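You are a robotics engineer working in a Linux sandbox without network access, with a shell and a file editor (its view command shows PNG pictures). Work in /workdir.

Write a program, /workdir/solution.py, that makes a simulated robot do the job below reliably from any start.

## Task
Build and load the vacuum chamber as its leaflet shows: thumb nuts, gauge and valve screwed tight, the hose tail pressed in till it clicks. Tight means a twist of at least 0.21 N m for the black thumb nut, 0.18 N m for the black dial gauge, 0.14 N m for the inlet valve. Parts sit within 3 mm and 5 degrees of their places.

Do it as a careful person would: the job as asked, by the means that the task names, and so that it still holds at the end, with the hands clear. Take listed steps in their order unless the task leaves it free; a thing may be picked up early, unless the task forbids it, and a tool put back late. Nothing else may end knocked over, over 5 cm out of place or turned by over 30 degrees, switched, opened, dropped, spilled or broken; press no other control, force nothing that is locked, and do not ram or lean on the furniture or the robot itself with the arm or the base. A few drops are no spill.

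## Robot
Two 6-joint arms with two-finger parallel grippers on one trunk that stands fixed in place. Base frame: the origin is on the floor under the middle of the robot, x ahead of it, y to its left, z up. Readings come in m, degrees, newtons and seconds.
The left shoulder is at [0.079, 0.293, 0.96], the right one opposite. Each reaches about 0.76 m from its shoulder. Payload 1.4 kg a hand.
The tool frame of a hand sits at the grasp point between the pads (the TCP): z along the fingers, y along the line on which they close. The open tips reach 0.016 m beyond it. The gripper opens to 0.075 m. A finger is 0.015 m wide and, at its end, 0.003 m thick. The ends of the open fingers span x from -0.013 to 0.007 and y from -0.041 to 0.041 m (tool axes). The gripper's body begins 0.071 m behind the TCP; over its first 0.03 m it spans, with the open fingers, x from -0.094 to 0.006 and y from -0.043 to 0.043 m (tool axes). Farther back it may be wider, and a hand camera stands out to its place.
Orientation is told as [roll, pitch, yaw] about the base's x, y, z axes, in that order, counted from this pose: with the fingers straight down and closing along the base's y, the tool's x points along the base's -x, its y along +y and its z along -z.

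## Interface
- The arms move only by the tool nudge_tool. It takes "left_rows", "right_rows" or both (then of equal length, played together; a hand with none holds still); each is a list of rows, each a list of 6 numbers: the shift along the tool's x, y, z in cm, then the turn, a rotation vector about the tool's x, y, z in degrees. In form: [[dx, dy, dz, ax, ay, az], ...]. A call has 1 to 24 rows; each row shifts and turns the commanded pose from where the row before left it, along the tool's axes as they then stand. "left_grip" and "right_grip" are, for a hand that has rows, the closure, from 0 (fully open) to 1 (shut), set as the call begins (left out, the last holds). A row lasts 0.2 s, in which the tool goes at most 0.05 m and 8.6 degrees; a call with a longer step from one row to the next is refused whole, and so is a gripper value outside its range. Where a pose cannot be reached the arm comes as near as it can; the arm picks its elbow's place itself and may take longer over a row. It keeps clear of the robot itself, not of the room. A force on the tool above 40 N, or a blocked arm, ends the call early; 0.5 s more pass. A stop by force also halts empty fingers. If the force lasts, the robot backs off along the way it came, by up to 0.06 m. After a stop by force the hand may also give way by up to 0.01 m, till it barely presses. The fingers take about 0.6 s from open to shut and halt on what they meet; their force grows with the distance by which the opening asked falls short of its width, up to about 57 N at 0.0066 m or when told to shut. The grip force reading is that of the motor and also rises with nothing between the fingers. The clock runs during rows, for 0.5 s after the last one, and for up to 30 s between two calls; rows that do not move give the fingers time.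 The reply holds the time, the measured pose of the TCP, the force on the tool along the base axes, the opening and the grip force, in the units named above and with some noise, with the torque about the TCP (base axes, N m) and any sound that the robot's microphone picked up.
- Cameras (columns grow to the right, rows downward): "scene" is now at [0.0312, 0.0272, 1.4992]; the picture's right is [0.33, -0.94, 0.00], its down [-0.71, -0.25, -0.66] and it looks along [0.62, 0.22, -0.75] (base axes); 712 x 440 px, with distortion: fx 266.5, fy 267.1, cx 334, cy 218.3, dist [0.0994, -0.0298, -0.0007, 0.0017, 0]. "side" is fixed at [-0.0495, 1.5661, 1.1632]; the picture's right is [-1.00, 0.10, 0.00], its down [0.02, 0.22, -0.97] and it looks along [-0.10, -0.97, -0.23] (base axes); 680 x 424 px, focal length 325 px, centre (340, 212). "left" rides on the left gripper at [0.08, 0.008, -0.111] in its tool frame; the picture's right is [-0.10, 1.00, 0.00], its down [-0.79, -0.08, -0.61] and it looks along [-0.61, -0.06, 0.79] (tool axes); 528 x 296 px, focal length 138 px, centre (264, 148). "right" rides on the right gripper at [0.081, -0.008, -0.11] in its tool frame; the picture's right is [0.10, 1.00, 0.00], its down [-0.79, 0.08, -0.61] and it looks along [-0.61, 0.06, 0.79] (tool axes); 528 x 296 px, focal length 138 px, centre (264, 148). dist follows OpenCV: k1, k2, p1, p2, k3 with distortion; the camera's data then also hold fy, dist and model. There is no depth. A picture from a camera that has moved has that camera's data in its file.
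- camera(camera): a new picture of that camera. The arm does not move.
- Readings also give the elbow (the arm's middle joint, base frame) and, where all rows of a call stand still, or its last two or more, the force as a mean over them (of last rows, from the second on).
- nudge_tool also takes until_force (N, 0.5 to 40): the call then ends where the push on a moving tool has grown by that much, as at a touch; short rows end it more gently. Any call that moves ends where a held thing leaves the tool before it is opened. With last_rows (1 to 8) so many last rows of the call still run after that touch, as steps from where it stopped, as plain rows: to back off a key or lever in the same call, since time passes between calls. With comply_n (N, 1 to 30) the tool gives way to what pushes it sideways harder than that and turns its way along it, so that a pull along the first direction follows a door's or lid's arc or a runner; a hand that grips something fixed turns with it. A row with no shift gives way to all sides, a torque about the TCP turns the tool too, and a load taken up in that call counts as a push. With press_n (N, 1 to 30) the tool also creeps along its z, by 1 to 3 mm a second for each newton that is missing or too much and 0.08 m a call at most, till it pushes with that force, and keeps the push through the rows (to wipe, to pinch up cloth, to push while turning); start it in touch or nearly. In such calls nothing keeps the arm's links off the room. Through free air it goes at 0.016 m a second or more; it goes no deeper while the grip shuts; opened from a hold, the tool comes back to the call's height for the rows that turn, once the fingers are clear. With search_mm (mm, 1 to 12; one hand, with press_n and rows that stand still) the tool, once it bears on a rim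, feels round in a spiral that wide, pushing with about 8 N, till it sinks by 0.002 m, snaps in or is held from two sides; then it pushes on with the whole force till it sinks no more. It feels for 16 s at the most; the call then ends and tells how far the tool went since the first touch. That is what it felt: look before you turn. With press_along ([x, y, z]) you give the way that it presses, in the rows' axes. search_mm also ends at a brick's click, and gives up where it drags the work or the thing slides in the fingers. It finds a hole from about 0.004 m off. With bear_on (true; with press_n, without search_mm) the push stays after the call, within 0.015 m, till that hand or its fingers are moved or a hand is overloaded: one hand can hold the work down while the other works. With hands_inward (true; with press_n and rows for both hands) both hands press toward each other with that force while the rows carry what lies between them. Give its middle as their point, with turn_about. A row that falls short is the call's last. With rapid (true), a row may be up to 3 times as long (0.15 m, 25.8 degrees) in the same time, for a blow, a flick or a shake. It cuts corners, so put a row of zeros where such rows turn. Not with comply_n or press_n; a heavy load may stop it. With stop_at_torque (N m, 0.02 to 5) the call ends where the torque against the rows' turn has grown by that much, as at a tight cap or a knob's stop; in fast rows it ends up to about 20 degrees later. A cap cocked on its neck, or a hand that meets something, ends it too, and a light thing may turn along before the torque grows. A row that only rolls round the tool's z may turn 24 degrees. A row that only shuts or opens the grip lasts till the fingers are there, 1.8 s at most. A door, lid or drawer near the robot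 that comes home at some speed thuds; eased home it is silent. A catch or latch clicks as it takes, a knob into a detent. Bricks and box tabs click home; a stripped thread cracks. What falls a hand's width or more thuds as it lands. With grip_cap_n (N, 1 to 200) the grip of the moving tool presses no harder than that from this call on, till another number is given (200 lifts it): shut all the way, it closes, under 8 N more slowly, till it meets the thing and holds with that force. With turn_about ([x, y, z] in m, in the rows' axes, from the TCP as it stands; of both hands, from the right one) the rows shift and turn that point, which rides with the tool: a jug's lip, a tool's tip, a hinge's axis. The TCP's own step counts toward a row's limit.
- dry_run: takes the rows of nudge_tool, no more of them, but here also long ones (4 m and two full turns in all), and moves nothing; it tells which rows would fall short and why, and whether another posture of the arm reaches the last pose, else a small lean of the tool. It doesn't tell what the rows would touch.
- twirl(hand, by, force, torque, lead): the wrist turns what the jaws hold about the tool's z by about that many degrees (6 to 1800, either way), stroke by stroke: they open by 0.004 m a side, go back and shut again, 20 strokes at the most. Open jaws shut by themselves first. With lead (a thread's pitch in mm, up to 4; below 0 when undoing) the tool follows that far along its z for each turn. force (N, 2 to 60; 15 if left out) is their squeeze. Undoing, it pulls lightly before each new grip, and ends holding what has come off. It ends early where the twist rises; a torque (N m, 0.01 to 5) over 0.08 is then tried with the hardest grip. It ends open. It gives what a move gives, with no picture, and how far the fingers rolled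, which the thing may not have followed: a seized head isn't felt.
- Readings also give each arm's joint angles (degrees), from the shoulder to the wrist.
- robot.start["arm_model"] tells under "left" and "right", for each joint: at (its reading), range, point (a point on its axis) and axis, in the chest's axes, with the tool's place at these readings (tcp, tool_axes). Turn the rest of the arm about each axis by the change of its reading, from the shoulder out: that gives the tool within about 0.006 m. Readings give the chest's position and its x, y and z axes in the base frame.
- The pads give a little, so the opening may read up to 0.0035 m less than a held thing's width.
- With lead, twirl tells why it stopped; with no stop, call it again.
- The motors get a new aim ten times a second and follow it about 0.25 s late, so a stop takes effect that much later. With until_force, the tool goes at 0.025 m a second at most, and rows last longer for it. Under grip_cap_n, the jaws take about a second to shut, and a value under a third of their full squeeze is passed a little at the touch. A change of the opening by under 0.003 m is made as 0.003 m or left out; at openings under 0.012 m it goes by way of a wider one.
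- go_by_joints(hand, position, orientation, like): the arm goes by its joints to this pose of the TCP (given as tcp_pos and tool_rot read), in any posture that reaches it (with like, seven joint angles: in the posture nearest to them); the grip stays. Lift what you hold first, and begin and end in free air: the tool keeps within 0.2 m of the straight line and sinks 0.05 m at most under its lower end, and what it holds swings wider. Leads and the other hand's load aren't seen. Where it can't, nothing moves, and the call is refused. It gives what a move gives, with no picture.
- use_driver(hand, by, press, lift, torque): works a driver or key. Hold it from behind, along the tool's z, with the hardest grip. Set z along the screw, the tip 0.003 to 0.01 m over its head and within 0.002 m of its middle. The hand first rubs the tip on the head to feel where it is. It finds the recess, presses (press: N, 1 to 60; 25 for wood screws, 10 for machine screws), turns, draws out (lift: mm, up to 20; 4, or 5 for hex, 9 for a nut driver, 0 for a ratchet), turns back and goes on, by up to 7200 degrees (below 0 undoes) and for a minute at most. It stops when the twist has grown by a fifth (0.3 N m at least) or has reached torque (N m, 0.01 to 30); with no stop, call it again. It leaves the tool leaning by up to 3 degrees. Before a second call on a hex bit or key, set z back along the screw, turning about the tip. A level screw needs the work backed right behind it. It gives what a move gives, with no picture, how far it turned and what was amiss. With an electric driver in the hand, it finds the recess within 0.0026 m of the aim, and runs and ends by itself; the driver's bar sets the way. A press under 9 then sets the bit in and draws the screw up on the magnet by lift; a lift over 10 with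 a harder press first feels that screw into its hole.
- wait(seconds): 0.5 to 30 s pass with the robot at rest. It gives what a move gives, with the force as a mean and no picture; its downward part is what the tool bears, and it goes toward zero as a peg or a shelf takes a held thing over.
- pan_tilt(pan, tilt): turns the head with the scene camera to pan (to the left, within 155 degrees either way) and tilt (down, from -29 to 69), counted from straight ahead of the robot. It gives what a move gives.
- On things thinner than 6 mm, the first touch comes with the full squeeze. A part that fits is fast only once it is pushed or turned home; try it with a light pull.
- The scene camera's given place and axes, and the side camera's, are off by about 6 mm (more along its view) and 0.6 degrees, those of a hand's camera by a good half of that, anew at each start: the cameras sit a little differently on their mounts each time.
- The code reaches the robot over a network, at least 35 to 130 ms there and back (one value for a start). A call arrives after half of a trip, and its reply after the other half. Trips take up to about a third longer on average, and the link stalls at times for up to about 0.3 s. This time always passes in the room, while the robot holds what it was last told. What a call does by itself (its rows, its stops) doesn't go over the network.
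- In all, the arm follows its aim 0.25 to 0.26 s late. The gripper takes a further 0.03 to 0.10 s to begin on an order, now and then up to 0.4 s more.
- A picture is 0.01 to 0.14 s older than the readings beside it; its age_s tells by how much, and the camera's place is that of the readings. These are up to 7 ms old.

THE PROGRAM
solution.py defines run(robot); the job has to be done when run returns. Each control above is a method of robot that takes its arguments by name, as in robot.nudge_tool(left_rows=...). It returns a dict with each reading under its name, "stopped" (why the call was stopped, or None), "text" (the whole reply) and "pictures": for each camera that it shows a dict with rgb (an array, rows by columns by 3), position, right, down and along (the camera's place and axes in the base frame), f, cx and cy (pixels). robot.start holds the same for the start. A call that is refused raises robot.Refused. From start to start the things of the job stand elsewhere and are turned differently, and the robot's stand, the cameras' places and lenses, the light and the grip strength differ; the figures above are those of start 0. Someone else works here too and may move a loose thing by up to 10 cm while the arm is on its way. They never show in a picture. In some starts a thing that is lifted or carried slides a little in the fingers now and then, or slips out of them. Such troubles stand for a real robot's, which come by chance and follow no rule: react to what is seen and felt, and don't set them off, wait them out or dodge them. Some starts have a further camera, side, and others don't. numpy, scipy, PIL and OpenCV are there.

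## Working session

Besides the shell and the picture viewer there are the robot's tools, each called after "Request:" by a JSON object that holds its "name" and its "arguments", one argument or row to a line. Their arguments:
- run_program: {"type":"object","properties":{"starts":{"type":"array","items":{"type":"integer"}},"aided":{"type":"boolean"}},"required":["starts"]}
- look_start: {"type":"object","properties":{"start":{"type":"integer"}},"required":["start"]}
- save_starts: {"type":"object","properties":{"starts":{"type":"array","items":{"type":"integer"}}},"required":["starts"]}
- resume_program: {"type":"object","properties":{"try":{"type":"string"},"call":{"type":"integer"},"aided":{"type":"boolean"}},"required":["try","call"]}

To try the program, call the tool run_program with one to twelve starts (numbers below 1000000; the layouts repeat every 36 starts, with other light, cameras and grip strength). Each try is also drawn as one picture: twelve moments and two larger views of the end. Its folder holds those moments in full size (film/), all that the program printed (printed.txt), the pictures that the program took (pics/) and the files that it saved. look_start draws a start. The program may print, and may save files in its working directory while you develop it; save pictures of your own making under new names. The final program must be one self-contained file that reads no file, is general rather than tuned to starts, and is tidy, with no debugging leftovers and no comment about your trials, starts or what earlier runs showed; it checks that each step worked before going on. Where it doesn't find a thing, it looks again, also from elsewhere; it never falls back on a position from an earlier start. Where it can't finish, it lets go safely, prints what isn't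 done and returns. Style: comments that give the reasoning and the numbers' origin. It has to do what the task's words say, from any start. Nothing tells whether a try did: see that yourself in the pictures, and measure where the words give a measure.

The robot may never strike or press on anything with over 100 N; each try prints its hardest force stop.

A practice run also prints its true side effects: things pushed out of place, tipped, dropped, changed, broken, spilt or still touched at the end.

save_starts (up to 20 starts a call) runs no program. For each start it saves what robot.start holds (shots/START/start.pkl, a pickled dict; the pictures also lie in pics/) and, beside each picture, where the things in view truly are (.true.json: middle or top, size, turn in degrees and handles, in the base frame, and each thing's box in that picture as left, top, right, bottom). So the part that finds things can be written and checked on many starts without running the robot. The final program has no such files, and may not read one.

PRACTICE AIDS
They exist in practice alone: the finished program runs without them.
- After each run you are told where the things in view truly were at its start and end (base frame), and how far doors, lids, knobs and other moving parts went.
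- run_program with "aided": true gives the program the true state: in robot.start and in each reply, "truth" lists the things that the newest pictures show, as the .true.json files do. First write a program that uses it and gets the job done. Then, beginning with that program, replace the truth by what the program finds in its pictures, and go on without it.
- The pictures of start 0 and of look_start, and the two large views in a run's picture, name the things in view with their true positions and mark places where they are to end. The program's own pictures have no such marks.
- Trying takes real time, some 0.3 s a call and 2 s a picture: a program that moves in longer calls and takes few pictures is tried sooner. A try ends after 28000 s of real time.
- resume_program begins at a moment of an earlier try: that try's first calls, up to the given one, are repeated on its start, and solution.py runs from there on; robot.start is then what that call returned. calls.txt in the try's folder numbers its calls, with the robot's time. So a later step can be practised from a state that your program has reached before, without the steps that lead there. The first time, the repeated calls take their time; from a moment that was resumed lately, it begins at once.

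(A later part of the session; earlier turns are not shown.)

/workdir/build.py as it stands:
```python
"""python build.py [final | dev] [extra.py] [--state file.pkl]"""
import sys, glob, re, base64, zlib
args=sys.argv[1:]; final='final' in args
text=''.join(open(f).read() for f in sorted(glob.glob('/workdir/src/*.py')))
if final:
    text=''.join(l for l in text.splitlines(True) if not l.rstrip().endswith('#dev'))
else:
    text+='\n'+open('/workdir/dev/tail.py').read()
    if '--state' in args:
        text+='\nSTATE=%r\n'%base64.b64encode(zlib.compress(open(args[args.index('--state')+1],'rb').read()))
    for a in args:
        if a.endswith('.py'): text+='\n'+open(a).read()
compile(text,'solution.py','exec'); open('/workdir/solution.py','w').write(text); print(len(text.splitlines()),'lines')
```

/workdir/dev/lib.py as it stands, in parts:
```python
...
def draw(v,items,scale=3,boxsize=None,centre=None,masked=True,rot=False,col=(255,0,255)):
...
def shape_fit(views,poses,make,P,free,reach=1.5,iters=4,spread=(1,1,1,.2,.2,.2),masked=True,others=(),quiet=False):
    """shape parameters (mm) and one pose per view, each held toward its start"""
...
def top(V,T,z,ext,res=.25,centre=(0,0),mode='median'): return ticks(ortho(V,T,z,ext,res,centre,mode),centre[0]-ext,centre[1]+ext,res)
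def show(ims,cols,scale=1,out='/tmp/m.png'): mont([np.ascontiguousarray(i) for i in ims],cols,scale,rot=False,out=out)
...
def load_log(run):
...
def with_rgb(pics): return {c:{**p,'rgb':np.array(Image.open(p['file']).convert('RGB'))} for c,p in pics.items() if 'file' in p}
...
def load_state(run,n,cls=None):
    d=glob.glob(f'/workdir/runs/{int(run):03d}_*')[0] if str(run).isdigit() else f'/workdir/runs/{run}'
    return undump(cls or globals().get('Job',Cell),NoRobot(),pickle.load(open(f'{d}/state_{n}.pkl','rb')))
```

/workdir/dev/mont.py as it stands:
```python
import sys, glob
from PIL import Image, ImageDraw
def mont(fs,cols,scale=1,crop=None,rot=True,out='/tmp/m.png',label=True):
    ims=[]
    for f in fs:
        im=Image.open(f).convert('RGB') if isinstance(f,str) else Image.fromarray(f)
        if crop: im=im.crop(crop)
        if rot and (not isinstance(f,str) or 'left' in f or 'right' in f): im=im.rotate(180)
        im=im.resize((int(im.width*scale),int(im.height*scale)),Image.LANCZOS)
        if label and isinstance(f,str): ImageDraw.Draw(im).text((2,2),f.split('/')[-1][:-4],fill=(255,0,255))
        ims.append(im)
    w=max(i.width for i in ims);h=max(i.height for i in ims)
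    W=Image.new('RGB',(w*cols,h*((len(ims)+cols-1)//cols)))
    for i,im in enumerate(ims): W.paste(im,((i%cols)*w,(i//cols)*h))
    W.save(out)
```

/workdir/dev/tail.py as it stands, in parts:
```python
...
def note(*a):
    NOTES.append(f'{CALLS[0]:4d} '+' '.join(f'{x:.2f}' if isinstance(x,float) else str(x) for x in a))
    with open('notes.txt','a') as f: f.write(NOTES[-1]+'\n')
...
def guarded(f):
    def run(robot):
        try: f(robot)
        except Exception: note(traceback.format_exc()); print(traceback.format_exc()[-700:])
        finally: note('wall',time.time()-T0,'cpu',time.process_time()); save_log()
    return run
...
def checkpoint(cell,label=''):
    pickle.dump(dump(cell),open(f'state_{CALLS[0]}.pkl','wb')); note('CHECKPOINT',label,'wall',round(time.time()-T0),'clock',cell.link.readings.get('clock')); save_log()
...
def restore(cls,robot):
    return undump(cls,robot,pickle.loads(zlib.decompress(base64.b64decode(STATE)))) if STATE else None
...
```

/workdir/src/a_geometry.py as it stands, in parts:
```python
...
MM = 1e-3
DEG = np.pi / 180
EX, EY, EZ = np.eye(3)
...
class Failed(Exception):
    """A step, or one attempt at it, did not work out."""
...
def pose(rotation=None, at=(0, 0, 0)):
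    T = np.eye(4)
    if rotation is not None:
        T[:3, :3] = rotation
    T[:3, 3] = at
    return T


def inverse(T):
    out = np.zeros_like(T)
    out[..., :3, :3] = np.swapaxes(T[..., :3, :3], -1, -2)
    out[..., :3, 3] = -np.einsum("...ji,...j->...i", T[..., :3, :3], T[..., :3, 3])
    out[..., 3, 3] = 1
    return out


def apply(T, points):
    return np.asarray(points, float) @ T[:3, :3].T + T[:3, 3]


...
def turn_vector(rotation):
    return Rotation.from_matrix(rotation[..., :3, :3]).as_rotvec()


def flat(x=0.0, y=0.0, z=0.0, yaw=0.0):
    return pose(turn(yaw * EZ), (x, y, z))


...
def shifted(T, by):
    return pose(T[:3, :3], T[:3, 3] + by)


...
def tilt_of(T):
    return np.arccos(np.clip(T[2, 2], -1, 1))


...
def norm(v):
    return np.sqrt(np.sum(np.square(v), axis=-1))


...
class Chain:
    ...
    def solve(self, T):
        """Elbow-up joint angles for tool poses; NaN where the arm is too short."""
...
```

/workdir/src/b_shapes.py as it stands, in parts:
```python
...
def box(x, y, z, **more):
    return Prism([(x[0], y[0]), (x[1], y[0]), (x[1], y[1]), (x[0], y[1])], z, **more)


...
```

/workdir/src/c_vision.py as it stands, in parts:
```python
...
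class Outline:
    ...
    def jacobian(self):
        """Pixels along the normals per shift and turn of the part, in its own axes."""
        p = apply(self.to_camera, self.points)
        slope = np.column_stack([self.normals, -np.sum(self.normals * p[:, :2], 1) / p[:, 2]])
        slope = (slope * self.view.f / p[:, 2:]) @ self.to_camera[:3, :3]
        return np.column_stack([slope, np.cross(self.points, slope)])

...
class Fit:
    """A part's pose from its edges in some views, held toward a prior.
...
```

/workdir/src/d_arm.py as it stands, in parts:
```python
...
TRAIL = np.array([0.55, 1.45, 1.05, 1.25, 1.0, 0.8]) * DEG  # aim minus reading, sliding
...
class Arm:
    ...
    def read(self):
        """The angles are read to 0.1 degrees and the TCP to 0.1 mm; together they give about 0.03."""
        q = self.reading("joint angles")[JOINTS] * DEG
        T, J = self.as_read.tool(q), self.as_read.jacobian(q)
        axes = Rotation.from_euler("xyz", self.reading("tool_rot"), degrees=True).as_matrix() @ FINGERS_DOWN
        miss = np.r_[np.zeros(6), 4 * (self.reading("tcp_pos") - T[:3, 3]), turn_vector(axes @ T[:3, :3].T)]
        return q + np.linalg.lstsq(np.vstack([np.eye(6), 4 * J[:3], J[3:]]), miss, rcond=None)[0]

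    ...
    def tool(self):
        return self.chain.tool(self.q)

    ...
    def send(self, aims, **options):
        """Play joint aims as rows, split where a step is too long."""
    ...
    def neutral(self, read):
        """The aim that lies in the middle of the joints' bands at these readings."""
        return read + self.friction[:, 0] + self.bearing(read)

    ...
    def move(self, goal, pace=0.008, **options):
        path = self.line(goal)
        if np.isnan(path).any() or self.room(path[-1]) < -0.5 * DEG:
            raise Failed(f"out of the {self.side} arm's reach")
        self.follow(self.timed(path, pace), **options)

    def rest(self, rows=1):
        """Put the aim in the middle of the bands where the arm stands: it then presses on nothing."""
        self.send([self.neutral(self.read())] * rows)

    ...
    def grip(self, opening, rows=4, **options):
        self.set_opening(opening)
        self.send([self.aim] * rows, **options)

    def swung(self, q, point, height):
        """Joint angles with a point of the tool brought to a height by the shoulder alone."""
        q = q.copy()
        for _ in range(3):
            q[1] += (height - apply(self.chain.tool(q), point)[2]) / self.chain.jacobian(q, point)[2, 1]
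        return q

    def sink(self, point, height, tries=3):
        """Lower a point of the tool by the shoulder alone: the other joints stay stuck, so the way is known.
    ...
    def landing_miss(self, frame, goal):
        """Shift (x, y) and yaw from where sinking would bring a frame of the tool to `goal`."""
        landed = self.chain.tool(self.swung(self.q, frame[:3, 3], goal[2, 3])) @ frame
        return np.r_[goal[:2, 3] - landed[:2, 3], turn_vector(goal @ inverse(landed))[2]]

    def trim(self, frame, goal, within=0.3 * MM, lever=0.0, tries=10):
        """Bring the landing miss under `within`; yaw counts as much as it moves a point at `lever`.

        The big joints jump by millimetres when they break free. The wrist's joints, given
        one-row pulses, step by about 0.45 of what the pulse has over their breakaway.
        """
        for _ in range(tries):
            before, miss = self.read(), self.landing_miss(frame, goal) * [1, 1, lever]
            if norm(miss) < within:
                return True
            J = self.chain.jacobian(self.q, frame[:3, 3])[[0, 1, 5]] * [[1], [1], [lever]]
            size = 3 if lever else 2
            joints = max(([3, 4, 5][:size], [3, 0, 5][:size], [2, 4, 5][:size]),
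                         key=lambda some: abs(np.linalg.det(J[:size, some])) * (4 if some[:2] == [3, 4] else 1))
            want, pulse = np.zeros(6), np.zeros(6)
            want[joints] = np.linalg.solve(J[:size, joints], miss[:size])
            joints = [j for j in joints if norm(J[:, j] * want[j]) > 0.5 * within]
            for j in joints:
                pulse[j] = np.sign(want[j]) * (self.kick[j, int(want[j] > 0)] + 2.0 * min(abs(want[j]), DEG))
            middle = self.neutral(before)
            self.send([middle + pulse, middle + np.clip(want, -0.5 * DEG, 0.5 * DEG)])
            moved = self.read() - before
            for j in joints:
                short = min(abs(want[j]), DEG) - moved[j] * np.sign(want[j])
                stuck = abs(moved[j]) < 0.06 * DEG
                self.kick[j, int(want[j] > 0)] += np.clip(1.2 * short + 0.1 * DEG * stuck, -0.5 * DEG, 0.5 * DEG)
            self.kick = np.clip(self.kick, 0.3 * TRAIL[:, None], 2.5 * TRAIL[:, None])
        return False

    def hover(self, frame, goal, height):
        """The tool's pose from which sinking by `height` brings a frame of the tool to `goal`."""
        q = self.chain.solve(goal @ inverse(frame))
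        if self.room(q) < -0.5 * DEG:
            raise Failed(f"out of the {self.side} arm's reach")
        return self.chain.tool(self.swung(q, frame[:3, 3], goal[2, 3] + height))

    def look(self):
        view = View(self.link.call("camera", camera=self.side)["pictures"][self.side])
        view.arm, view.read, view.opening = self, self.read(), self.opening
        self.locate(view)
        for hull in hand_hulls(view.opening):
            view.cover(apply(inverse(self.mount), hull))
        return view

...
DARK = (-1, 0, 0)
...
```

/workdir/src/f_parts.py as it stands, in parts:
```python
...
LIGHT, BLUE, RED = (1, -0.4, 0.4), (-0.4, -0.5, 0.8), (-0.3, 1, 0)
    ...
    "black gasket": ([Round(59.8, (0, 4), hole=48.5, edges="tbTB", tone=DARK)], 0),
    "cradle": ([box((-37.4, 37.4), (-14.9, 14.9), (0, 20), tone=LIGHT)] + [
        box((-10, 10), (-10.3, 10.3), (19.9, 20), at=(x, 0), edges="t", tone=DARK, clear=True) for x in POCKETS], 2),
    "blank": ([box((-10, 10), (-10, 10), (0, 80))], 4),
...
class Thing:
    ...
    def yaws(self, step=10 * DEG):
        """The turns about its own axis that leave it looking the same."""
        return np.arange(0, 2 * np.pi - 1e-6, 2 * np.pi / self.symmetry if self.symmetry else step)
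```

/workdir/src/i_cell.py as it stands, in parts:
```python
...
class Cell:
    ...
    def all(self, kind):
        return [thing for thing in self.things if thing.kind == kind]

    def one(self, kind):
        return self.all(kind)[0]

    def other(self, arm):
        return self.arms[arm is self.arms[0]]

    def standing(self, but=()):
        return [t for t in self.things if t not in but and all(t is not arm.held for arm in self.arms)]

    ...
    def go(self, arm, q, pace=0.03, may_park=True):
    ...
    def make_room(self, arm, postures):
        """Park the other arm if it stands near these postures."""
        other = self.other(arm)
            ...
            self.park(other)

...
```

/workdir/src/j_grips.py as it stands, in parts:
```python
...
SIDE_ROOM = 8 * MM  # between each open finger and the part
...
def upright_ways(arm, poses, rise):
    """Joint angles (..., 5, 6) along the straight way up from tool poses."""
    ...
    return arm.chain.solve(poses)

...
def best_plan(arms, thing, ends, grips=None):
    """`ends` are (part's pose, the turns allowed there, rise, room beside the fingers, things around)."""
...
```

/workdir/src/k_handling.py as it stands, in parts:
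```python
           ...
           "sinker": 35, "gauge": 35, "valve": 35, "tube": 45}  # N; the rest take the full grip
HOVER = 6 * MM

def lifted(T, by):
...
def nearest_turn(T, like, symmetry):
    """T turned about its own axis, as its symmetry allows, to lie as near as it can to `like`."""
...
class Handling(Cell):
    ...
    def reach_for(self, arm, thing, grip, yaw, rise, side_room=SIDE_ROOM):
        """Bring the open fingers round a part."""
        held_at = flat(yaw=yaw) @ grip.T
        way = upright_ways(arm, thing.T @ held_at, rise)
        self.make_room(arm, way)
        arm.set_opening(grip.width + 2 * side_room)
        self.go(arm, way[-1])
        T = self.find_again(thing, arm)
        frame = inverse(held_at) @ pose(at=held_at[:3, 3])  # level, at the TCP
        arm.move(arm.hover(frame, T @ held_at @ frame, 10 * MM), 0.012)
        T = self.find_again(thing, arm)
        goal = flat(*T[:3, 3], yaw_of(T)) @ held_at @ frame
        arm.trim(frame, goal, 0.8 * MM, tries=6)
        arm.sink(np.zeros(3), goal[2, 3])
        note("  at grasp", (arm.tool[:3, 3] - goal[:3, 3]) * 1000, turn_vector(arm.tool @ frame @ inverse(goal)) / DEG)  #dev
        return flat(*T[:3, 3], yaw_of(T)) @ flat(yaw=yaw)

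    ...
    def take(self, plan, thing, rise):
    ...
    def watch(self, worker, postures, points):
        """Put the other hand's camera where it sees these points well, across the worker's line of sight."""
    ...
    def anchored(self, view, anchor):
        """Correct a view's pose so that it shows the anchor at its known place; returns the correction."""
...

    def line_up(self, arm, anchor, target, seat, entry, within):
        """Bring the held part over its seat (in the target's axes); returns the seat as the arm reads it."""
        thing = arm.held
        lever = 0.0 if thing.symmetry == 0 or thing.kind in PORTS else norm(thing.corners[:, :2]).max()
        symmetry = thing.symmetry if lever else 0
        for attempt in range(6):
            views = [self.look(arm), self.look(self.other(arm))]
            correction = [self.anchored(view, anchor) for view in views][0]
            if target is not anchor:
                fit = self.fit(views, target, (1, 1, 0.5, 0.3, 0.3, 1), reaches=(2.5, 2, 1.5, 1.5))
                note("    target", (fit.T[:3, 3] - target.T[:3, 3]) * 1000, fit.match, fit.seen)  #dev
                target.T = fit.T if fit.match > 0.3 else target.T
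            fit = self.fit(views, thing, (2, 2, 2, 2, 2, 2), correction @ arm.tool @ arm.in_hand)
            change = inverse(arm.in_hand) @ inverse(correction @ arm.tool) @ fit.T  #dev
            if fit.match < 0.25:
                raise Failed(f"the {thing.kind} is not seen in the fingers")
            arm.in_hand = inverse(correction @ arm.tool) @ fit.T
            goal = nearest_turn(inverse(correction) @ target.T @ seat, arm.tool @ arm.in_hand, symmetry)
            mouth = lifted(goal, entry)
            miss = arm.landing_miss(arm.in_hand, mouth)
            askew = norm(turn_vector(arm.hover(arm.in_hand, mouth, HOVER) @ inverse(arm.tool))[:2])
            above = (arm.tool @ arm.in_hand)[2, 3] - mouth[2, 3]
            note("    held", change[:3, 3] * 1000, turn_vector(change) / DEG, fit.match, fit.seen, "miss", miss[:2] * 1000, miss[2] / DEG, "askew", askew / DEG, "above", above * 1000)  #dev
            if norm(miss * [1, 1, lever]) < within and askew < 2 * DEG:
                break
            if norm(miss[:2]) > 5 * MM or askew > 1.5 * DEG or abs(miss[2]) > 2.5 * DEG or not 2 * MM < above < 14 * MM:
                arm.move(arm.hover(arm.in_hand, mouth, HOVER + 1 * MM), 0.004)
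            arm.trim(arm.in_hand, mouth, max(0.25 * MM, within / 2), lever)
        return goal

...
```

```bash
cd /workdir && cat runs/018_start0/notes.txt | cut -c1-420
```

```text
 279 sunk [-2.93 -0.56 -8.48] [-0.52  0.67  0.1 ] [3.8 1.1 4.8] [-0.13  0.07  0.  ] 456.90
 280    ~ the right tool went since the first touch: [0.0006, 0.0005, -0.0009]
 280 searched [-1.9   4.98 -9.81] [ 2.61 -0.62 -0.1 ] [2.1 0.9 5.6] [ 0.03  0.08 -0.01] 473.70
 280 clock: 473.7
left_tcp_pos: [0.297, 0.0329, 0.8295]
left_tool_rot: [14.8, -46.7, -80.6]
left_contact_force: [0.3, 0.1, -0.5]
left_mean force: [0.3, -0.51, -0.86]
left_moment: [-0.03, -0.02, 0.03]
left_opening: 0.0381
left_finger_force: 0.1
left_joint angles: [46.1, 7.2, 0.0, 149.1, -23.9, 79.2, -23.2]
left_elbow: [0.097, 0.2621, 1.2221]
right_tcp_pos: [0.4329, 0.1134, 0.8506]
right_tool_rot: [-2.9, -41.9, 104.9]
right_contact_force: [2.1, 0.9, 5.6]
right_mean force: [0.21, -0.63, 4.96]
right_moment: [0.03, 0.08, -0.01]
right_opening: 0.0195
right_finger_force: 22.3
right_joint angles: [41.1, 53.4, 0.0, 61.0, 41.0, 54.8, -54.7]
right_elbow: [0.2349, -0.1478, 1.118]
right joints allow a turn about the tool's z of: [180.0, -60.0]
the right tool went since the first touch: [0.0006, 0.0005, -0.0009]
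chest position: [0.0001, -0.0001, 0.9601]
chest axes: [[1.0, 0.0, 0.0001], [0.0, 1.0, 0.0], [-0.0001, 0.0, 1.0]]
head pan, tilt: [4.1, 55.0]
 281 still [-1.9   4.98 -9.81] [ 2.61 -0.62 -0.1 ] [2.3 1.9 6.1] [ 0.01  0.09 -0.03] 475.90
 282 still [-1.9   4.98 -9.81] [ 2.61 -0.62 -0.1 ] [3.1 1.5 6.2] [ 0.    0.12 -0.03] 478.10
 283    ~ every row is in reach
 283 every row is in reach
 283 {'stopped': None, 'every row is in reach': ''}
 284 wall 172.85 cpu 0.53
```

```bash
cd /workdir && cat >> dev/lib.py <<'E'
def view_at(L,c,n):
    l=[l for l in L if l['n']==n and l['name']=='camera'][0]; side=l['args']['camera']
    c.link.readings.update(l['state']); pics=with_rgb(l['reply']['pictures']); c.link.call=lambda *a,**k:{'pictures':pics}
    v=c.look({a.side:a for a in c.arms}.get(side)); v.n=n; return v
def cams(L): return [(l['n'],l['args']['camera'][0]) for l in L if l['name']=='camera']
def crop(v,p,scale=8,size=(640,480),items=(),rot=True):
    return draw(v,list(items),scale,size,np.array(p),rot=rot)
E
cat > /tmp/a.py <<'E'
exec(open('/workdir/dev/lib.py').read())
L=load_log(16); c=load_state(16,155,Handling); print(cams(L))
c0=load_state(16,145,Handling); T0=c0.one('cradle').T
V=[view_at(L,c,n) for n in (147,149)]
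P=[Fit([v],c.one('cradle').solids,T0,(4,4,3,.5,.5,3)).T for v in V]
c=load_state(16,178,Handling); W=[view_at(L,c,n) for n in (177,178)]
L2=load_log(17); c2=load_state(17,195,Handling); W+=[view_at(L2,c2,n) for n in (196,197)]
for v in W: c.anchored(v,c.one('base'))
P+=[Fit([v],c.one('cradle').solids,c.one('cradle').T,(2,2,2,.5,.5,3)).T for v in W]
def make(P): return [box((-P['a'],P['a']),(-P['b'],P['b']),(0,P['h']),tone=LIGHT)]+[box((-P['px'],P['px']),(-P['py'],P['py']),(P['h']-.1,P['h']),at=(x,0),edges='t',tone=DARK,clear=True) for x in (-P['p'],0,P['p'])]
P0=dict(a=37.4,b=14.9,h=20,px=10.3,py=10.5,p=24)
for k in range(3): shape_fit([(V+W)[k]],[P[k]],make,P0,['a','b','px','py','p'])
ims=[top([v],T,.020*1000,45,.15) for v,T in zip(V+W[:1],P)]
show([i[150:450] for i in ims],2)
E
python /tmp/a.py
```

```text
[(116, 'l'), (118, 'l'), (120, 'l'), (122, 'l'), (128, 'l'), (135, 'l'), (136, 'r'), (138, 'l'), (139, 'r'), (144, 'l'), (145, 'r'), (147, 'l'), (149, 'l'), (155, 'l'), (160, 'l'), (161, 'r'), (169, 'l'), (170, 'r'), (177, 'l'), (178, 'r')]
    anchor left [ 0.22  0.7  -0.24] [-0.13  0.55  0.49] 0.80 0.68
    anchor right [0.69 4.98 1.15] [ 0.29  0.98 -0.03] 0.68 0.54
    anchor right [1.11 4.47 2.7 ] [ 1.52  0.41 -0.4 ] 0.64 0.68
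    anchor left [ 1.57  0.94 -0.61] [-0.34  0.26 -0.02] 0.78 0.73
{'a': 36.91, 'b': 14.98, 'px': 9.81, 'py': 10.5, 'p': 23.78} rms 0.19
{'a': 36.67, 'b': 15.0, 'px': 9.67, 'py': 10.5, 'p': 24.04} rms 0.185
{'a': 37.36, 'b': 15.07, 'px': 10.13, 'py': 10.5, 'p': 23.84} rms 0.262
```

View /tmp/m.png

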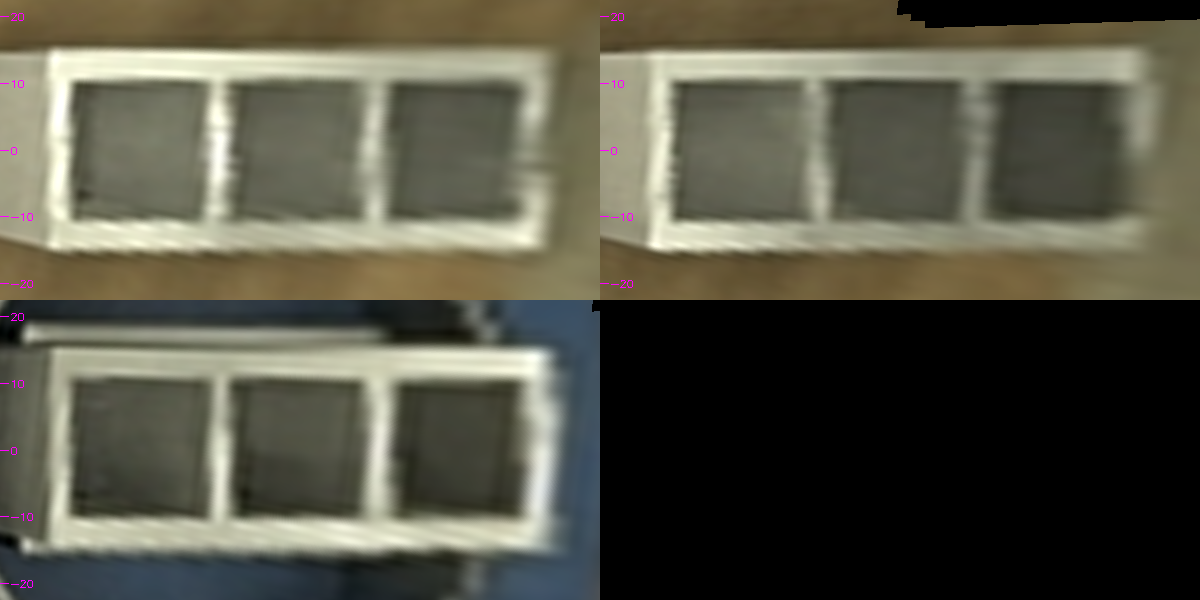

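```bash
cd /workdir && cat > /tmp/a.py <<'E'
exec(open('/workdir/dev/lib.py').read())
L=load_log(17); c=load_state(17,276,Handling); r=c.arms[1]; prev=None
ref=r.tool@r.in_hand
for l in L:
    if 243<l['n']<=279:
        c.link.readings.update(l['state']); T=r.tool@r.in_hand; q=r.read()
        land=r.landing_miss(r.in_hand,shifted(ref,-.0085*EZ))
        if l['name']=='nudge_tool': print(l['n'],len(l['args'].get('right_rows',[])),np.round((q-prev)/DEG,2),np.round((T[:3,3]-ref[:3,3])*1000,2),'land',np.round(-land[:2]*1000,2),round(-land[2]/DEG,2))
        prev=q
    elif l['n']==243: c.link.readings.update(l['state']); prev=r.read()
print(r.kick.T/DEG,r.friction.T/DEG); print(r.chain.jacobian(r.q,r.in_hand[:3,3])*DEG*1000)
E
python /tmp/a.py
```

```text
246 9 [-0.82 -0.01 -0.59  1.62 -2.76 -1.53] [-1.5  -0.89 -3.55] land [-2.76 -2.02] -0.51
247 2 [ 0.04 -0.    0.08 -0.52  0.17  0.1 ] [ 0.29  0.39 -3.58] land [-0.96 -0.73] -0.62
248 2 [ 0.08 -0.    0.03  0.32  0.09 -0.02] [-1.37 -0.55 -4.16] land [-2.47 -1.54] -0.55
249 2 [-0.03  0.01 -0.   -0.01  0.23 -0.07] [-0.32 -1.31 -4.46] land [-1.35 -2.24] -0.61
250 2 [ 0.04  0.    0.01 -0.06 -0.01 -0.01] [-0.43 -0.88 -4.46] land [-1.45 -1.8 ] -0.56
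253 2 [-0.02 -0.02  0.06  0.06 -0.49 -1.09] [-0.66  0.34 -4.09] land [-1.78 -0.67] 0.45
254 2 [-0.01  0.01  0.09  0.18  0.1  -0.05] [-1.3  -1.02 -5.01] land [-2.2  -1.82] 0.44
255 2 [-0.01 -0.    0.12 -0.36 -0.01  0.02] [-0.39 -0.27 -5.23] land [-1.22 -1.02] 0.41
256 2 [-0.02  0.   -0.01  0.09 -0.12 -0.08] [-0.81 -0.32 -5.17] land [-1.66 -1.08] 0.49
257 2 [-0.04  0.03 -0.05  0.04 -0.02  0.07] [-0.69 -0.54 -5.16] land [-1.54 -1.31] 0.4
258 2 [-0.02 -0.03  0.04  0.03 -0.16  0.02] [-1.26 -0.45 -4.99] land [-2.16 -1.25] 0.42
261 8 [-0.85  0.83 -2.44  2.05 -2.13 -0.55] [-0.22  0.56  0.95] land [-2.63 -1.53] 0.73
262 2 [-0.05 -0.   -0.02  0.39  0.01 -0.14] [-1.05 -1.01  0.67] land [-3.4  -3.05] 0.78
263 2 [-0.    0.02  0.02 -0.09 -0.09  0.02] [-1.12 -0.57  0.61] land [-3.45 -2.59] 0.8
264 2 [-0.01  0.02  0.1  -0.3  -0.07 -0.03] [-0.49  0.16  0.24] land [-2.73 -1.78] 0.83
267 2 [ 0.   -0.02  0.06 -0.34  0.2   0.92] [-0.09  0.3   0.22] land [-2.32 -1.63] 0.06
270 2 [ 0.08  0.    0.02  0.02  0.1  -0.02] [-0.5   0.4  -0.04] land [-2.66 -1.48] 0.12
271 2 [ 0.02 -0.02  0.   -0.49  0.29  0.03] [2.12 1.43 0.31] land [-0.12 -0.52] 0.02
272 2 [-0.03  0.03  0.    0.49 -0.01 -0.  ] [ 0.33 -0.47 -0.47] land [-1.73 -2.26] -0.0
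275 2 [-0.06  0.   -0.01 -0.02 -0.11 -0.02] [ 0.59 -0.5  -0.31] land [-1.51 -2.32] -0.02
276 2 [ 0.01 -0.01 -0.    0.   -0.16  0.06] [0. 0. 0.] land [-2.18 -1.88] 0.0
277 9 [ 0.08  0.97 -0.02 -0.01 -0.01 -0.01] [-2.77 -1.33 -8.86] land [-2.67 -1.25] 0.1
278 7 [-0.03 -0.03  0.1  -0.08 -0.02 -0.01] [-2.58 -1.54 -9.05] land [-2.43 -1.42] 0.07
279 7 [ 0.05  0.03 -0.08  0.01 -0.04 -0.01] [-2.77 -0.94 -8.88] land [-2.67 -0.85] 0.14
[[0.46 1.76 1.43 1.68 1.94 1.18]
 [0.46 1.76 1.43 1.81 1.65 1.5 ]] [[-0.11  0.18 -0.16 -0.13 -0.02 -0.2 ]
 [ 0.55  1.51  1.03  1.07  1.19  0.73]]
[[ -7.25  -2.42  -4.32  -3.98   2.95  -1.41]
 [  6.36  -2.1   -3.76  -3.46  -2.74  -0.33]
 [  0.    -9.21  -5.35  -0.97  -1.23   0.04]
 [  0.   -11.45 -11.45 -11.45 -12.44  -2.92]
 [  0.    13.18  13.18  13.18 -10.81  10.58]
 [ 17.45   0.     0.     0.    -5.75 -13.57]]
```

```bash
cd /workdir && python - <<'E'
p='src/d_arm.py'; s=open(p).read()
a=s.index('    def trim('); b=s.index('    def hover(')
s=s[:a]+'''    def jog(self, frame, miss, lever, least, peck=False):
        """One small step of a frame of the tool by `miss`; yaw counts as much as it moves a point at `lever`.

        The big joints jump by millimetres when they break free. The wrist's joints, given
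        one-row pulses, step by about 0.45 of what the pulse has over their breakaway.
        With `peck` the shoulder lifts the tool a little for the step and then presses it down with about 3 N.
        """
        before, size = self.read(), 3 if lever else 2
        J = self.chain.jacobian(self.q, frame[:3, 3])[[0, 1, 5]] * [[1], [1], [lever]]
        joints = max(([3, 4, 5][:size], [3, 0, 5][:size], [2, 4, 5][:size]),
                     key=lambda some: abs(np.linalg.det(J[:size, some])) * (4 if some[:2] == [3, 4] else 1))
        want, pulse = np.zeros(6), np.zeros(6)
        want[joints] = np.linalg.solve(J[:size, joints], (miss * [1, 1, lever])[:size])
        joints = [j for j in joints if norm(J[:, j] * want[j]) > least]
        for j in joints:
            pulse[j] = np.sign(want[j]) * (self.kick[j, int(want[j] > 0)] + 2.0 * min(abs(want[j]), DEG))
        middle, after = self.neutral(before), np.clip(want, -0.5 * DEG, 0.5 * DEG)
        if peck:
            shoulder = np.outer(self.friction[1, 1] * np.array([-1, -1, -1, 0, 1, 1, 1])
                                + np.array([-0.7, -0.7, -0.5, 0, 0.3, 0.7, 0.9]) * DEG, np.eye(6)[1])
            self.send(middle + shoulder + [0 * pulse, 0 * pulse, pulse, after, after, after, after])
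        else:
            self.send([middle + pulse, middle + after])
        moved = self.read() - before
        for j in joints:
            short = min(abs(want[j]), DEG) - moved[j] * np.sign(want[j])
            stuck = abs(moved[j]) < 0.06 * DEG
            self.kick[j, int(want[j] > 0)] += np.clip(0.8 * short + 0.1 * DEG * stuck, -0.4 * DEG, 0.4 * DEG)
        self.kick = np.clip(self.kick, 0.3 * TRAIL[:, None], 2.5 * TRAIL[:, None])

    def trim(self, frame, goal, within, lever=0.0, tries=6):
        """Bring the landing miss under `within`."""
        for _ in range(tries):
            miss = self.landing_miss(frame, goal)
            if norm(miss * [1, 1, lever]) < within:
                return
            self.jog(frame, miss, lever, within / 2)

'''+s[b:]
open(p,'w').write(s)
p='src/f_parts.py'; s=open(p).read()
s=s.replace("box((-10, 10), (-10.3, 10.3), (19.9, 20)","box((-10.2, 10.2), (-10.5, 10.5), (19.9, 20)").replace("box((-37.4, 37.4), (-14.9, 14.9), (0, 20), tone=LIGHT)","box((-37.5, 37.5), (-15, 15), (0, 20), tone=LIGHT)")
open(p,'w').write(s)
p='src/k_handling.py'; s=open(p).read()
s=s.replace("arm.trim(frame, goal, 0.8 * MM, tries=6)","arm.trim(frame, goal, 0.8 * MM)")
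a=s.index('    def line_up(')
s=s[:a]+'''    def sight_seat(self, arm, seat, views):
        """See how the held part and its seat lie; returns the seat's mouth as the arm reads it."""
        thing, target, base = arm.held, seat.target, self.one("base")
        correction = [self.anchored(view, base) for view in views][0]
        if target is not base and len(views) > 1:
            fit = self.fit(views, target, (1, 1, 0.5, 0.3, 0.3, 1), reaches=(2.5, 2, 1.5, 1.5))
            note("    target", (fit.T[:3, 3] - target.T[:3, 3]) * 1000, fit.match, fit.seen)  #dev
            target.T = fit.T if fit.match > 0.3 else target.T
        fit = self.fit(views, thing, (1.5, 1.5, 1.5, 1.5, 1.5, 1.5), correction @ arm.tool @ arm.in_hand)
        change = inverse(arm.in_hand) @ inverse(correction @ arm.tool) @ fit.T  #dev
        note("    held", change[:3, 3] * 1000, turn_vector(change) / DEG, fit.match, fit.seen)  #dev
        if fit.match < 0.25:
            raise Failed(f"the {thing.kind} is not seen in the fingers")
        arm.in_hand = inverse(correction @ arm.tool) @ fit.T
        mouth = inverse(correction) @ lifted(target.T @ seat.at, seat.entry)
        return nearest_turn(mouth, arm.tool @ arm.in_hand, thing.symmetry if seat.lever else 0)

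    def line_up(self, arm, seat):
        """Bring the held part to a few millimetres over its seat's mouth, and return that."""
        for attempt in range(5):
            mouth = self.sight_seat(arm, seat, [self.look(arm), self.look(self.other(arm))])
            miss = arm.landing_miss(arm.in_hand, mouth)
            above = (arm.tool @ arm.in_hand)[2, 3] - mouth[2, 3]
            landed = arm.chain.tool(arm.swung(arm.q, arm.in_hand[:3, 3], mouth[2, 3])) @ arm.in_hand
            askew = tilt_of(inverse(mouth) @ landed)
            note("    miss", miss[:2] * 1000, miss[2] / DEG, "askew", askew / DEG, "above", above * 1000)  #dev
            if norm(miss[:2]) > 6 * MM or abs(miss[2]) > 3 * DEG or askew > 2.2 * DEG or not 0 < above < 18 * MM:
                arm.move(arm.hover(arm.in_hand, mouth, HOVER), 0.004)
            elif norm(miss * [1, 1, seat.lever]) < 2 * MM and above < 7 * MM:
                break
            arm.trim(arm.in_hand, mouth, 0.7 * MM, seat.lever)
            arm.sink(arm.in_hand[:3, 3], mouth[2, 3] + 4 * MM, 1)
        return mouth

    # ----- setting in and letting go

    def feel_in(self, arm, seat, mouth, pecks=14):
        """Sink the part into the mouth. While it stands on the rim, peck where the hole most likely is."""
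        point, depth = arm.in_hand[:3, 3], min(4 * MM, seat.entry - seat.drop)
        random, scale = np.random.default_rng(0), np.array([1, 1, seat.lever])
        # The cameras place a hole to about 0.5 mm, now and then to 1.2.
        holes = random.normal(size=(600, 3)) * random.choice([0.5, 0.5, 1.2], (600, 1)) * MM * [1, 1, 0.5 * (seat.lever > 0)]
        odds, near = np.ones(len(holes)), np.exp(-cdist(holes, holes, "sqeuclidean") / (2 * seat.play ** 2))
        arm.trim(arm.in_hand, mouth, max(0.3 * MM, seat.play / 3), seat.lever)
        arm.sink(point, mouth[2, 3] - depth, 2)
        for _ in range(pecks):
            under = mouth[2, 3] - (arm.tool @ arm.in_hand)[2, 3]
            at = -arm.landing_miss(arm.in_hand, mouth) * scale
            note("    under", under * 1000, "at", at * 1000)  #dev
            if under > min(2 * MM, depth - 1.5 * MM):
                return True
            odds *= 1 - 0.8 * np.exp(-(norm(holes - at) / seat.play) ** 4)
            step = holes[np.argmax(near @ odds)] - at
            arm.jog(arm.in_hand, step / np.maximum(scale, 1e-6), seat.lever, 0.2 * MM, peck=True)
        return False

    def set_in(self, arm, seat):
        for _ in range(3):
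            mouth = self.line_up(arm, seat)
            checkpoint(self, "lined up " + arm.held.kind)  #dev
            if self.feel_in(arm, seat, mouth):
                break
            arm.move(arm.hover(arm.in_hand, mouth, HOVER), 0.004)
        else:
            raise Failed(f"the {arm.held.kind} does not go into its seat")
        goal = lifted(mouth, -seat.entry)
        if seat.entry - seat.drop > 4 * MM:
            down = None if seat.drop else np.r_[-2 * EZ, 0, 0, 0]
            arm.move(lifted(goal, seat.drop) @ inverse(arm.in_hand), 0.003, push=down, at=arm.in_hand[:3, 3])
            note("    down", ((arm.tool @ arm.in_hand)[:3, 3] - goal[:3, 3]) * 1000, turn_vector(arm.tool @ arm.in_hand @ inverse(goal)) / DEG)  #dev
        return goal

    def let_go(self, arm, T, rise, side_room):
        thing, width = arm.held, arm.grasp.width
        arm.rest()
        arm.grip(width + 2 * side_room, 4)
        thing.T, arm.held = T, None
        arm.move(lifted(arm.tool, rise), 0.008)

    def fetch(self, thing, seat):
        place = seat.target.T @ seat.at
        plan = best_plan(self.arms, thing, [
            (thing.T, thing.yaws(), seat.lift, SIDE_ROOM, self.standing()),
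            (lifted(place, seat.drop), thing.yaws(), seat.rise - seat.drop, seat.side_room, self.standing([thing]))])
        if not plan.arm:
            raise Failed(f"no way to bring the {thing.kind} to its place")
        arm = plan.arm
        note("PLAN", thing.kind, arm.side, plan.cost, plan.grip.lean / DEG, np.array(plan.yaws) / DEG)  #dev
        self.take(plan, thing, seat.lift)
        checkpoint(self, "took " + thing.kind)  #dev
        mouth = lifted(place @ flat(yaw=plan.yaws[1]), seat.entry)
        way = upright_ways(arm, mouth @ inverse(arm.in_hand), seat.rise - seat.entry)
        self.make_room(arm, way)
        self.go(arm, way[-1], 0.02)
        self.watch(arm, way, apply(mouth, thing.corners[::max(len(thing.corners) // 12, 1)] * [1, 1, 0.3]))
        mouth = self.sight_seat(arm, seat, [self.look(arm)])
        arm.move(arm.hover(arm.in_hand, mouth, HOVER), 0.006)
        checkpoint(self, "over " + thing.kind)  #dev
        return arm

    def install(self, thing, seat, arm=None):
        arm = arm or self.fetch(thing, seat)
        goal = self.set_in(arm, seat)
        T = nearest_turn(seat.target.T @ seat.at, goal, thing.symmetry)
        self.let_go(arm, T, max(seat.rise - seat.drop, 0.03), seat.side_room)
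        views = [self.look(arm), self.look(self.other(arm))]
        for view in views:
            self.anchored(view, self.one("base"))
        fit = self.fit(views, thing, (3, 3, 3, 3, 3, 3))
        note("  SITS", thing.kind, (fit.T[:3, 3] - T[:3, 3]) * 1000, turn_vector(fit.T @ inverse(T)) / DEG, fit.match, fit.seen)  #dev
        thing.fitted = True
        checkpoint(self, "done " + thing.kind)  #dev


class Seat:
    """Where a part goes: `at` in the target's axes. Heights over that, in mm: `entry`, where it first meets
    what guides it; `rise`, from where it comes straight down; `drop`, where it is let go."""

    def __init__(self, target, at, entry, rise, play, lever=0, drop=0, lift=30, side_room=4):
        self.target, self.at = target, pose(at=np.array(at) * MM)
        self.entry, self.rise, self.play, self.lever, self.drop, self.lift, self.side_room = (
            np.array([entry, rise, play, lever, drop, lift, side_room]) * MM)
'''
s=s.replace("HOVER = 6 * MM","HOVER = 10 * MM")
open(p,'w').write(s)
E
cat > dev/t5.py <<'E'
def _t(robot):
    c=restore(Handling,robot); l,r=c.arms; base=c.one('base'); cradle=c.one('cradle'); B=c.all('blank')
    c.install(B[1],Seat(cradle,(0,0,4),16,100,0.55,10,lift=25),r)
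    c.install(B[2],Seat(cradle,(24,0,4),16,100,0.55,10,lift=25))
    s=c.one('sinker'); arm=c.fetch(s,Seat(cradle,(0,0,78),6,30,1,30))
    for k in range(1): c.look(arm); c.look(c.other(arm))
run=guarded(_t)
E
python build.py dev/t5.py --state runs/017_start0/state_276.pkl
```

```text
1965 lines
```

Request:
{"name": "resume_program", "arguments": {
  "try": "017_start0",
  "call": 276
}}

```text
start 0: the program ran to its end; ended at 555 s after 67 calls; force stops 0; side effects: none; picture: runs/019_start0/film.png
truly, at the start (base frame, m): chamber base middle [0.515, 0.11, 0.82], turned -83.0 degrees; flat black gasket middle [0.462, 0.455, 0.754], turned -86.0 degrees; red rim gasket middle [0.682, 0.48, 0.745], turned -173.0 degrees; clear chamber tube middle [0.613, 0.297, 0.795], turned 98.0 degrees; white blank cradle middle [0.496, 0.261, 0.75], turned -155.0 degrees; steel sinker weight middle [0.4, 0.31, 0.752], turned -95.0 degrees; chamber lid middle [0.621, -0.1, 0.76], turned -80.0 degrees; maple pen blank middle [0.449, -0.217, 0.785], turned -82.0 degrees; maple pen blank middle [0.455, -0.261, 0.785], turned -82.0 degrees; maple pen blank middle [0.461, -0.306, 0.785], turned -82.0 degrees; wide steel washer middle [0.363, -0.077, 0.767], turned -82.0 degrees; wide steel washer middle [0.37, -0.133, 0.767], turned -82.0 degrees; wide steel washer middle [0.378, -0.188, 0.767], turned -82.0 degrees; blue sealing ring middle [0.386, -0.244, 0.767], turned -82.0 degrees; blue sealing ring middle [0.393, -0.299, 0.767], turned -82.0 degrees; black thumb nut middle [0.343, 0.351, 0.747], turned 45.0 degrees
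truly, at the end (base frame, m): chamber base middle [0.436, 0.111, 0.82], turned -79.0 degrees; flat black gasket middle [0.437, 0.111, 0.755], turned -136.0 degrees; red rim gasket middle [0.682, 0.48, 0.745], turned -173.0 degrees; clear chamber tube middle [0.613, 0.297, 0.795], turned 98.0 degrees; white blank cradle middle [0.435, 0.11, 0.763], turned 101.0 degrees; steel sinker weight middle [0.398, 0.309, 0.752], turned -102.0 degrees; chamber lid middle [0.621, -0.1, 0.76], turned -80.0 degrees; maple pen blank middle [0.431, 0.134, 0.797], turned 12.0 degrees; maple pen blank middle [0.436, 0.11, 0.797], turned 12.0 degrees; maple pen blank middle [0.44, 0.086, 0.797], turned 13.0 degrees; wide steel washer middle [0.362, -0.077, 0.767], turned -82.0 degrees; wide steel washer middle [0.37, -0.133, 0.767], turned -82.0 degrees; wide steel washer middle [0.378, -0.188, 0.767], turned -82.0 degrees; black thumb nut middle [0.343, 0.351, 0.747], turned 45.0 degrees; black thumb nut middle [0.356, 0.23, 0.747], turned -132.0 degrees; black dial gauge middle [0.429, -0.073, 0.787], turned -82.0 degrees
lution.py", line 1720, in take
    arm.move(lifted(arm.tool, rise), 0.008)
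    ~~~~~~~~^^^^^^^^^^^^^^^^^^^^^^^^^^^^^^^
  File "solution.py", line 690, in move
    self.follow(self.timed(path, pace), **options)
    ~~~~~~~~~~~^^^^^^^^^^^^^^^^^^^^^^^^^^^^^^^^^^^
  File "solution.py", line 653, in follow
    self.send(np.vstack([aims, self.neutral(path[-1])]), **options)
    ~~~~~~~~~^^^^^^^^^^^^^^^^^^^^^^^^^^^^^^^^^^^^^^^^^^^^^^^^^^^^^^
  File "solution.py", line 608, in send
    raise Failed(f"the {self.side} arm was stopped: {reply['stopped']}")
<run_path>.Failed: the left arm was stopped: stopped in row 7 (left hand): the held thing left the tool; the commanded pose is now the measured one
```

```bash
cd /workdir && grep -v anchor runs/019_start0/notes.txt | cut -c1-200
```

```text
 278     target [-0.18 -0.61 -0.06] 0.85 0.67
 278     held [0.06 0.27 2.58] [0.29 0.22 0.1 ] 0.91 0.64
 278     miss [ 1.58 -0.76] 0.11 askew 0.99 above 9.00
 282     target [ 0.08 -0.14  0.01] 0.88 0.65
 282     held [0.15 0.17 0.65] [-0.07 -0.41 -0.21] 0.91 0.62
 282     miss [ 0.35 -0.13] 0.07 askew 1.03 above 5.54
 282 CHECKPOINT lined up blank wall 6 clock 453.90
 285     under 4.74 at [ 1.65  0.76 -0.02]
 286     down [-0.74  1.83  1.5 ] [ 0.31 -0.02  0.06]
 291   SITS blank [2.16 0.12 0.33] [-0.    0.85 -2.73] 0.84 0.59
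 291 CHECKPOINT done blank wall 25 clock 468.60
 291 PLAN blank right 5.94 47.00 [180. 270.]
 294   sight blank [ 1.99 -5.25 -0.67] -0.34 0.91 0.72
 296   sight blank [ 0.43 -1.27 -2.3 ] -1.60 0.97 0.78
 299   at grasp [-1.12  0.11 -1.41] [-0.18 -0.37  1.23]
 300   opening 19.50 22.2
 302   hold [ 1.49  0.76 -0.36] [-0.2   2.39 -0.61] 0.98 0.46 19.50 [-0.27  0.1  -0.46  0.02 -0.23 -0.31]
 302 CHECKPOINT took blank wall 44 clock 487.50
 304   watch 3.32 True [-195.64   76.6    66.49]
 305     held [-0.39  1.28  0.42] [-0.55  0.1   0.5 ] 0.88 0.46
 306 CHECKPOINT over blank wall 59 clock 500.20
 308     target [0.17 0.12 0.12] 0.86 0.41
 308     held [ 0.    0.07 -0.07] [-1.26 -0.04  0.04] 0.89 0.61
 308     miss [0.17 1.49] -0.17 askew 1.18 above 10.17
 314     target [ 1.07 -0.37 -0.44] 0.87 0.43
 314     held [-0.88  1.18  0.24] [-1.04  0.11 -2.39] 0.63 0.51
 314     miss [ 0.01 -2.89] 1.89 askew 2.71 above 2.04
 321     target [-0.82  0.01  0.16] 0.76 0.44
 321     held [ 0.18 -0.69  0.56] [1.99 0.84 1.44] 0.88 0.52
 321     miss [0.23 1.71] -0.95 askew 1.56 above 4.46
 321 CHECKPOINT lined up blank wall 77 clock 514.20
 327     under 3.05 at [0.3  1.15 0.01]
 328     down [ 0.64 -1.16 -0.  ] [ 0.1  -0.09 -0.16]
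 333   SITS blank [-1.07  0.69 -0.32] [-0.08  0.35  0.85] 0.87 0.51
 333 CHECKPOINT done blank wall 100 clock 532.00
 333 PLAN sinker left 1.12 12.00 [0. 0.]
 336   sight sinker [ 0.74  1.32 -0.75] -0.47 0.93 0.93
 338   sight sinker [ 0.53  2.61 -1.96] 0.46 0.88 0.93
 341   at grasp [-0.43  0.02  0.16] [ 1.02 -0.1  -0.58]
 342   opening 29.70 33.9
 343    ~ stopped in row 7 (left hand): the held thing left the tool; the commanded pose is now the measured one
 343 Traceback (most recent call last):
  File "solution.py", line 1932, in run
    try: f(robot)
         ~^^^^^^^
  File "solution.py", line 1963, in _t
    s=c.one('sinker'); arm=c.fetch(s,Seat(cradle,(0,0,78),6,30,1,30))
                           ~~~~~~~^^^^^^^^^^^^^^^^^^^^^^^^^^^^^^^^^^^
  File "solution.py", line 1874, in fetch
    self.take(plan, thing, seat.lift)
    ~~~~~~~~~^^^^^^^^^^^^^^^^^^^^^^^^
  File "solution.py", line 1720, in take
    arm.move(lifted(arm.tool, rise), 0.008)
    ~~~~~~~~^^^^^^^^^^^^^^^^^^^^^^^^^^^^^^^
  File "solution.py", line 690, in move
    self.follow(self.timed(path, pace), **options)
    ~~~~~~~~~~~^^^^^^^^^^^^^^^^^^^^^^^^^^^^^^^^^^^
  File "solution.py", line 653, in follow
    self.send(np.vstack([aims, self.neutral(path[-1])]), **options)
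    ~~~~~~~~~^^^^^^^^^^^^^^^^^^^^^^^^^^^^^^^^^^^^^^^^^^^^^^^^^^^^^^
  File "solution.py", line 608, in send
    raise Failed(f"the {self.side} arm was stopped: {reply['stopped']}")
<run_path>.Failed: the left arm was stopped: stopped in row 7 (left hand): the held thing left the tool; the commanded pose is now the measured one

 343 wall 117.98 cpu 4.14
```

```bash
cd /workdir && cat > /tmp/a.py <<'E'
exec(open('/workdir/dev/lib.py').read())
L=load_log(19); c=load_state(19,333,Handling); s=c.one('sinker')
V=[view_at(L,c,n) for n in (336,338)]
ims=[crop(v,s.T[:3,3],4,(640,480),[(s.solids,c.fit([v],s,(4,4,2,.5,.5,3)).T)]) for v in V]
for l in L[-5:]: print(l['n'],l['name'],{k:l['state'][k] for k in('left_tcp_pos','left_opening','left_finger_force','left_contact_force')})
print(L[-1]['reply']['text'][-400:])
import glob
fs=sorted(glob.glob('runs/019_start0/film/*')); print(fs)
ims+=[np.array(Image.open(f).convert('RGB').resize((640,400))) for f in fs[-2:]]
show(ims,2)
E
python /tmp/a.py
```

```text
339 nudge_tool {'left_tcp_pos': [0.4046, 0.3062, 0.7664], 'left_opening': 0.0461, 'left_finger_force': 0.0, 'left_contact_force': [0.1, 0.3, -0.4]}
340 nudge_tool {'left_tcp_pos': [0.4051, 0.3076, 0.7663], 'left_opening': 0.0461, 'left_finger_force': 0.1, 'left_contact_force': [0.5, 0.0, -0.4]}
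341 nudge_tool {'left_tcp_pos': [0.3981, 0.3072, 0.7555], 'left_opening': 0.0461, 'left_finger_force': 0.1, 'left_contact_force': [-0.5, -0.6, 0.9]}
342 nudge_tool {'left_tcp_pos': [0.398, 0.3072, 0.7555], 'left_opening': 0.0297, 'left_finger_force': 33.9, 'left_contact_force': [-0.3, -0.2, -1.4]}
343 nudge_tool {'left_tcp_pos': [0.4021, 0.3071, 0.7896], 'left_opening': 0.0071, 'left_finger_force': 0.1, 'left_contact_force': [0.5, -0.3, -1.5]}

right_joint angles: [36.0, 46.8, 0.0, 58.4, 49.8, 45.1, -57.8]
right_elbow: [0.232, -0.175, 1.1409]
left joints allow a turn about the tool's z of: [210.0, -30.0]
chest position: [0.0002, -0.0001, 0.9601]
chest axes: [[1.0, 0.0, 0.0], [0.0, 1.0, 0.0], [0.0, 0.0, 1.0]]
head pan, tilt: [4.1, 55.0]
stopped in row 7 (left hand): the held thing left the tool; the commanded pose is now the measured one
['runs/019_start0/film/00_449s.png', 'runs/019_start0/film/01_449s.png', 'runs/019_start0/film/02_475s.png', 'runs/019_start0/film/03_475s.png', 'runs/019_start0/film/04_475s.png', 'runs/019_start0/film/05_500s.png', 'runs/019_start0/film/06_500s.png', 'runs/019_start0/film/07_528s.png', 'runs/019_start0/film/08_528s.png', 'runs/019_start0/film/09_528s.png', 'runs/019_start0/film/10_555s.png', 'runs/019_start0/film/11_555s.png']
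```

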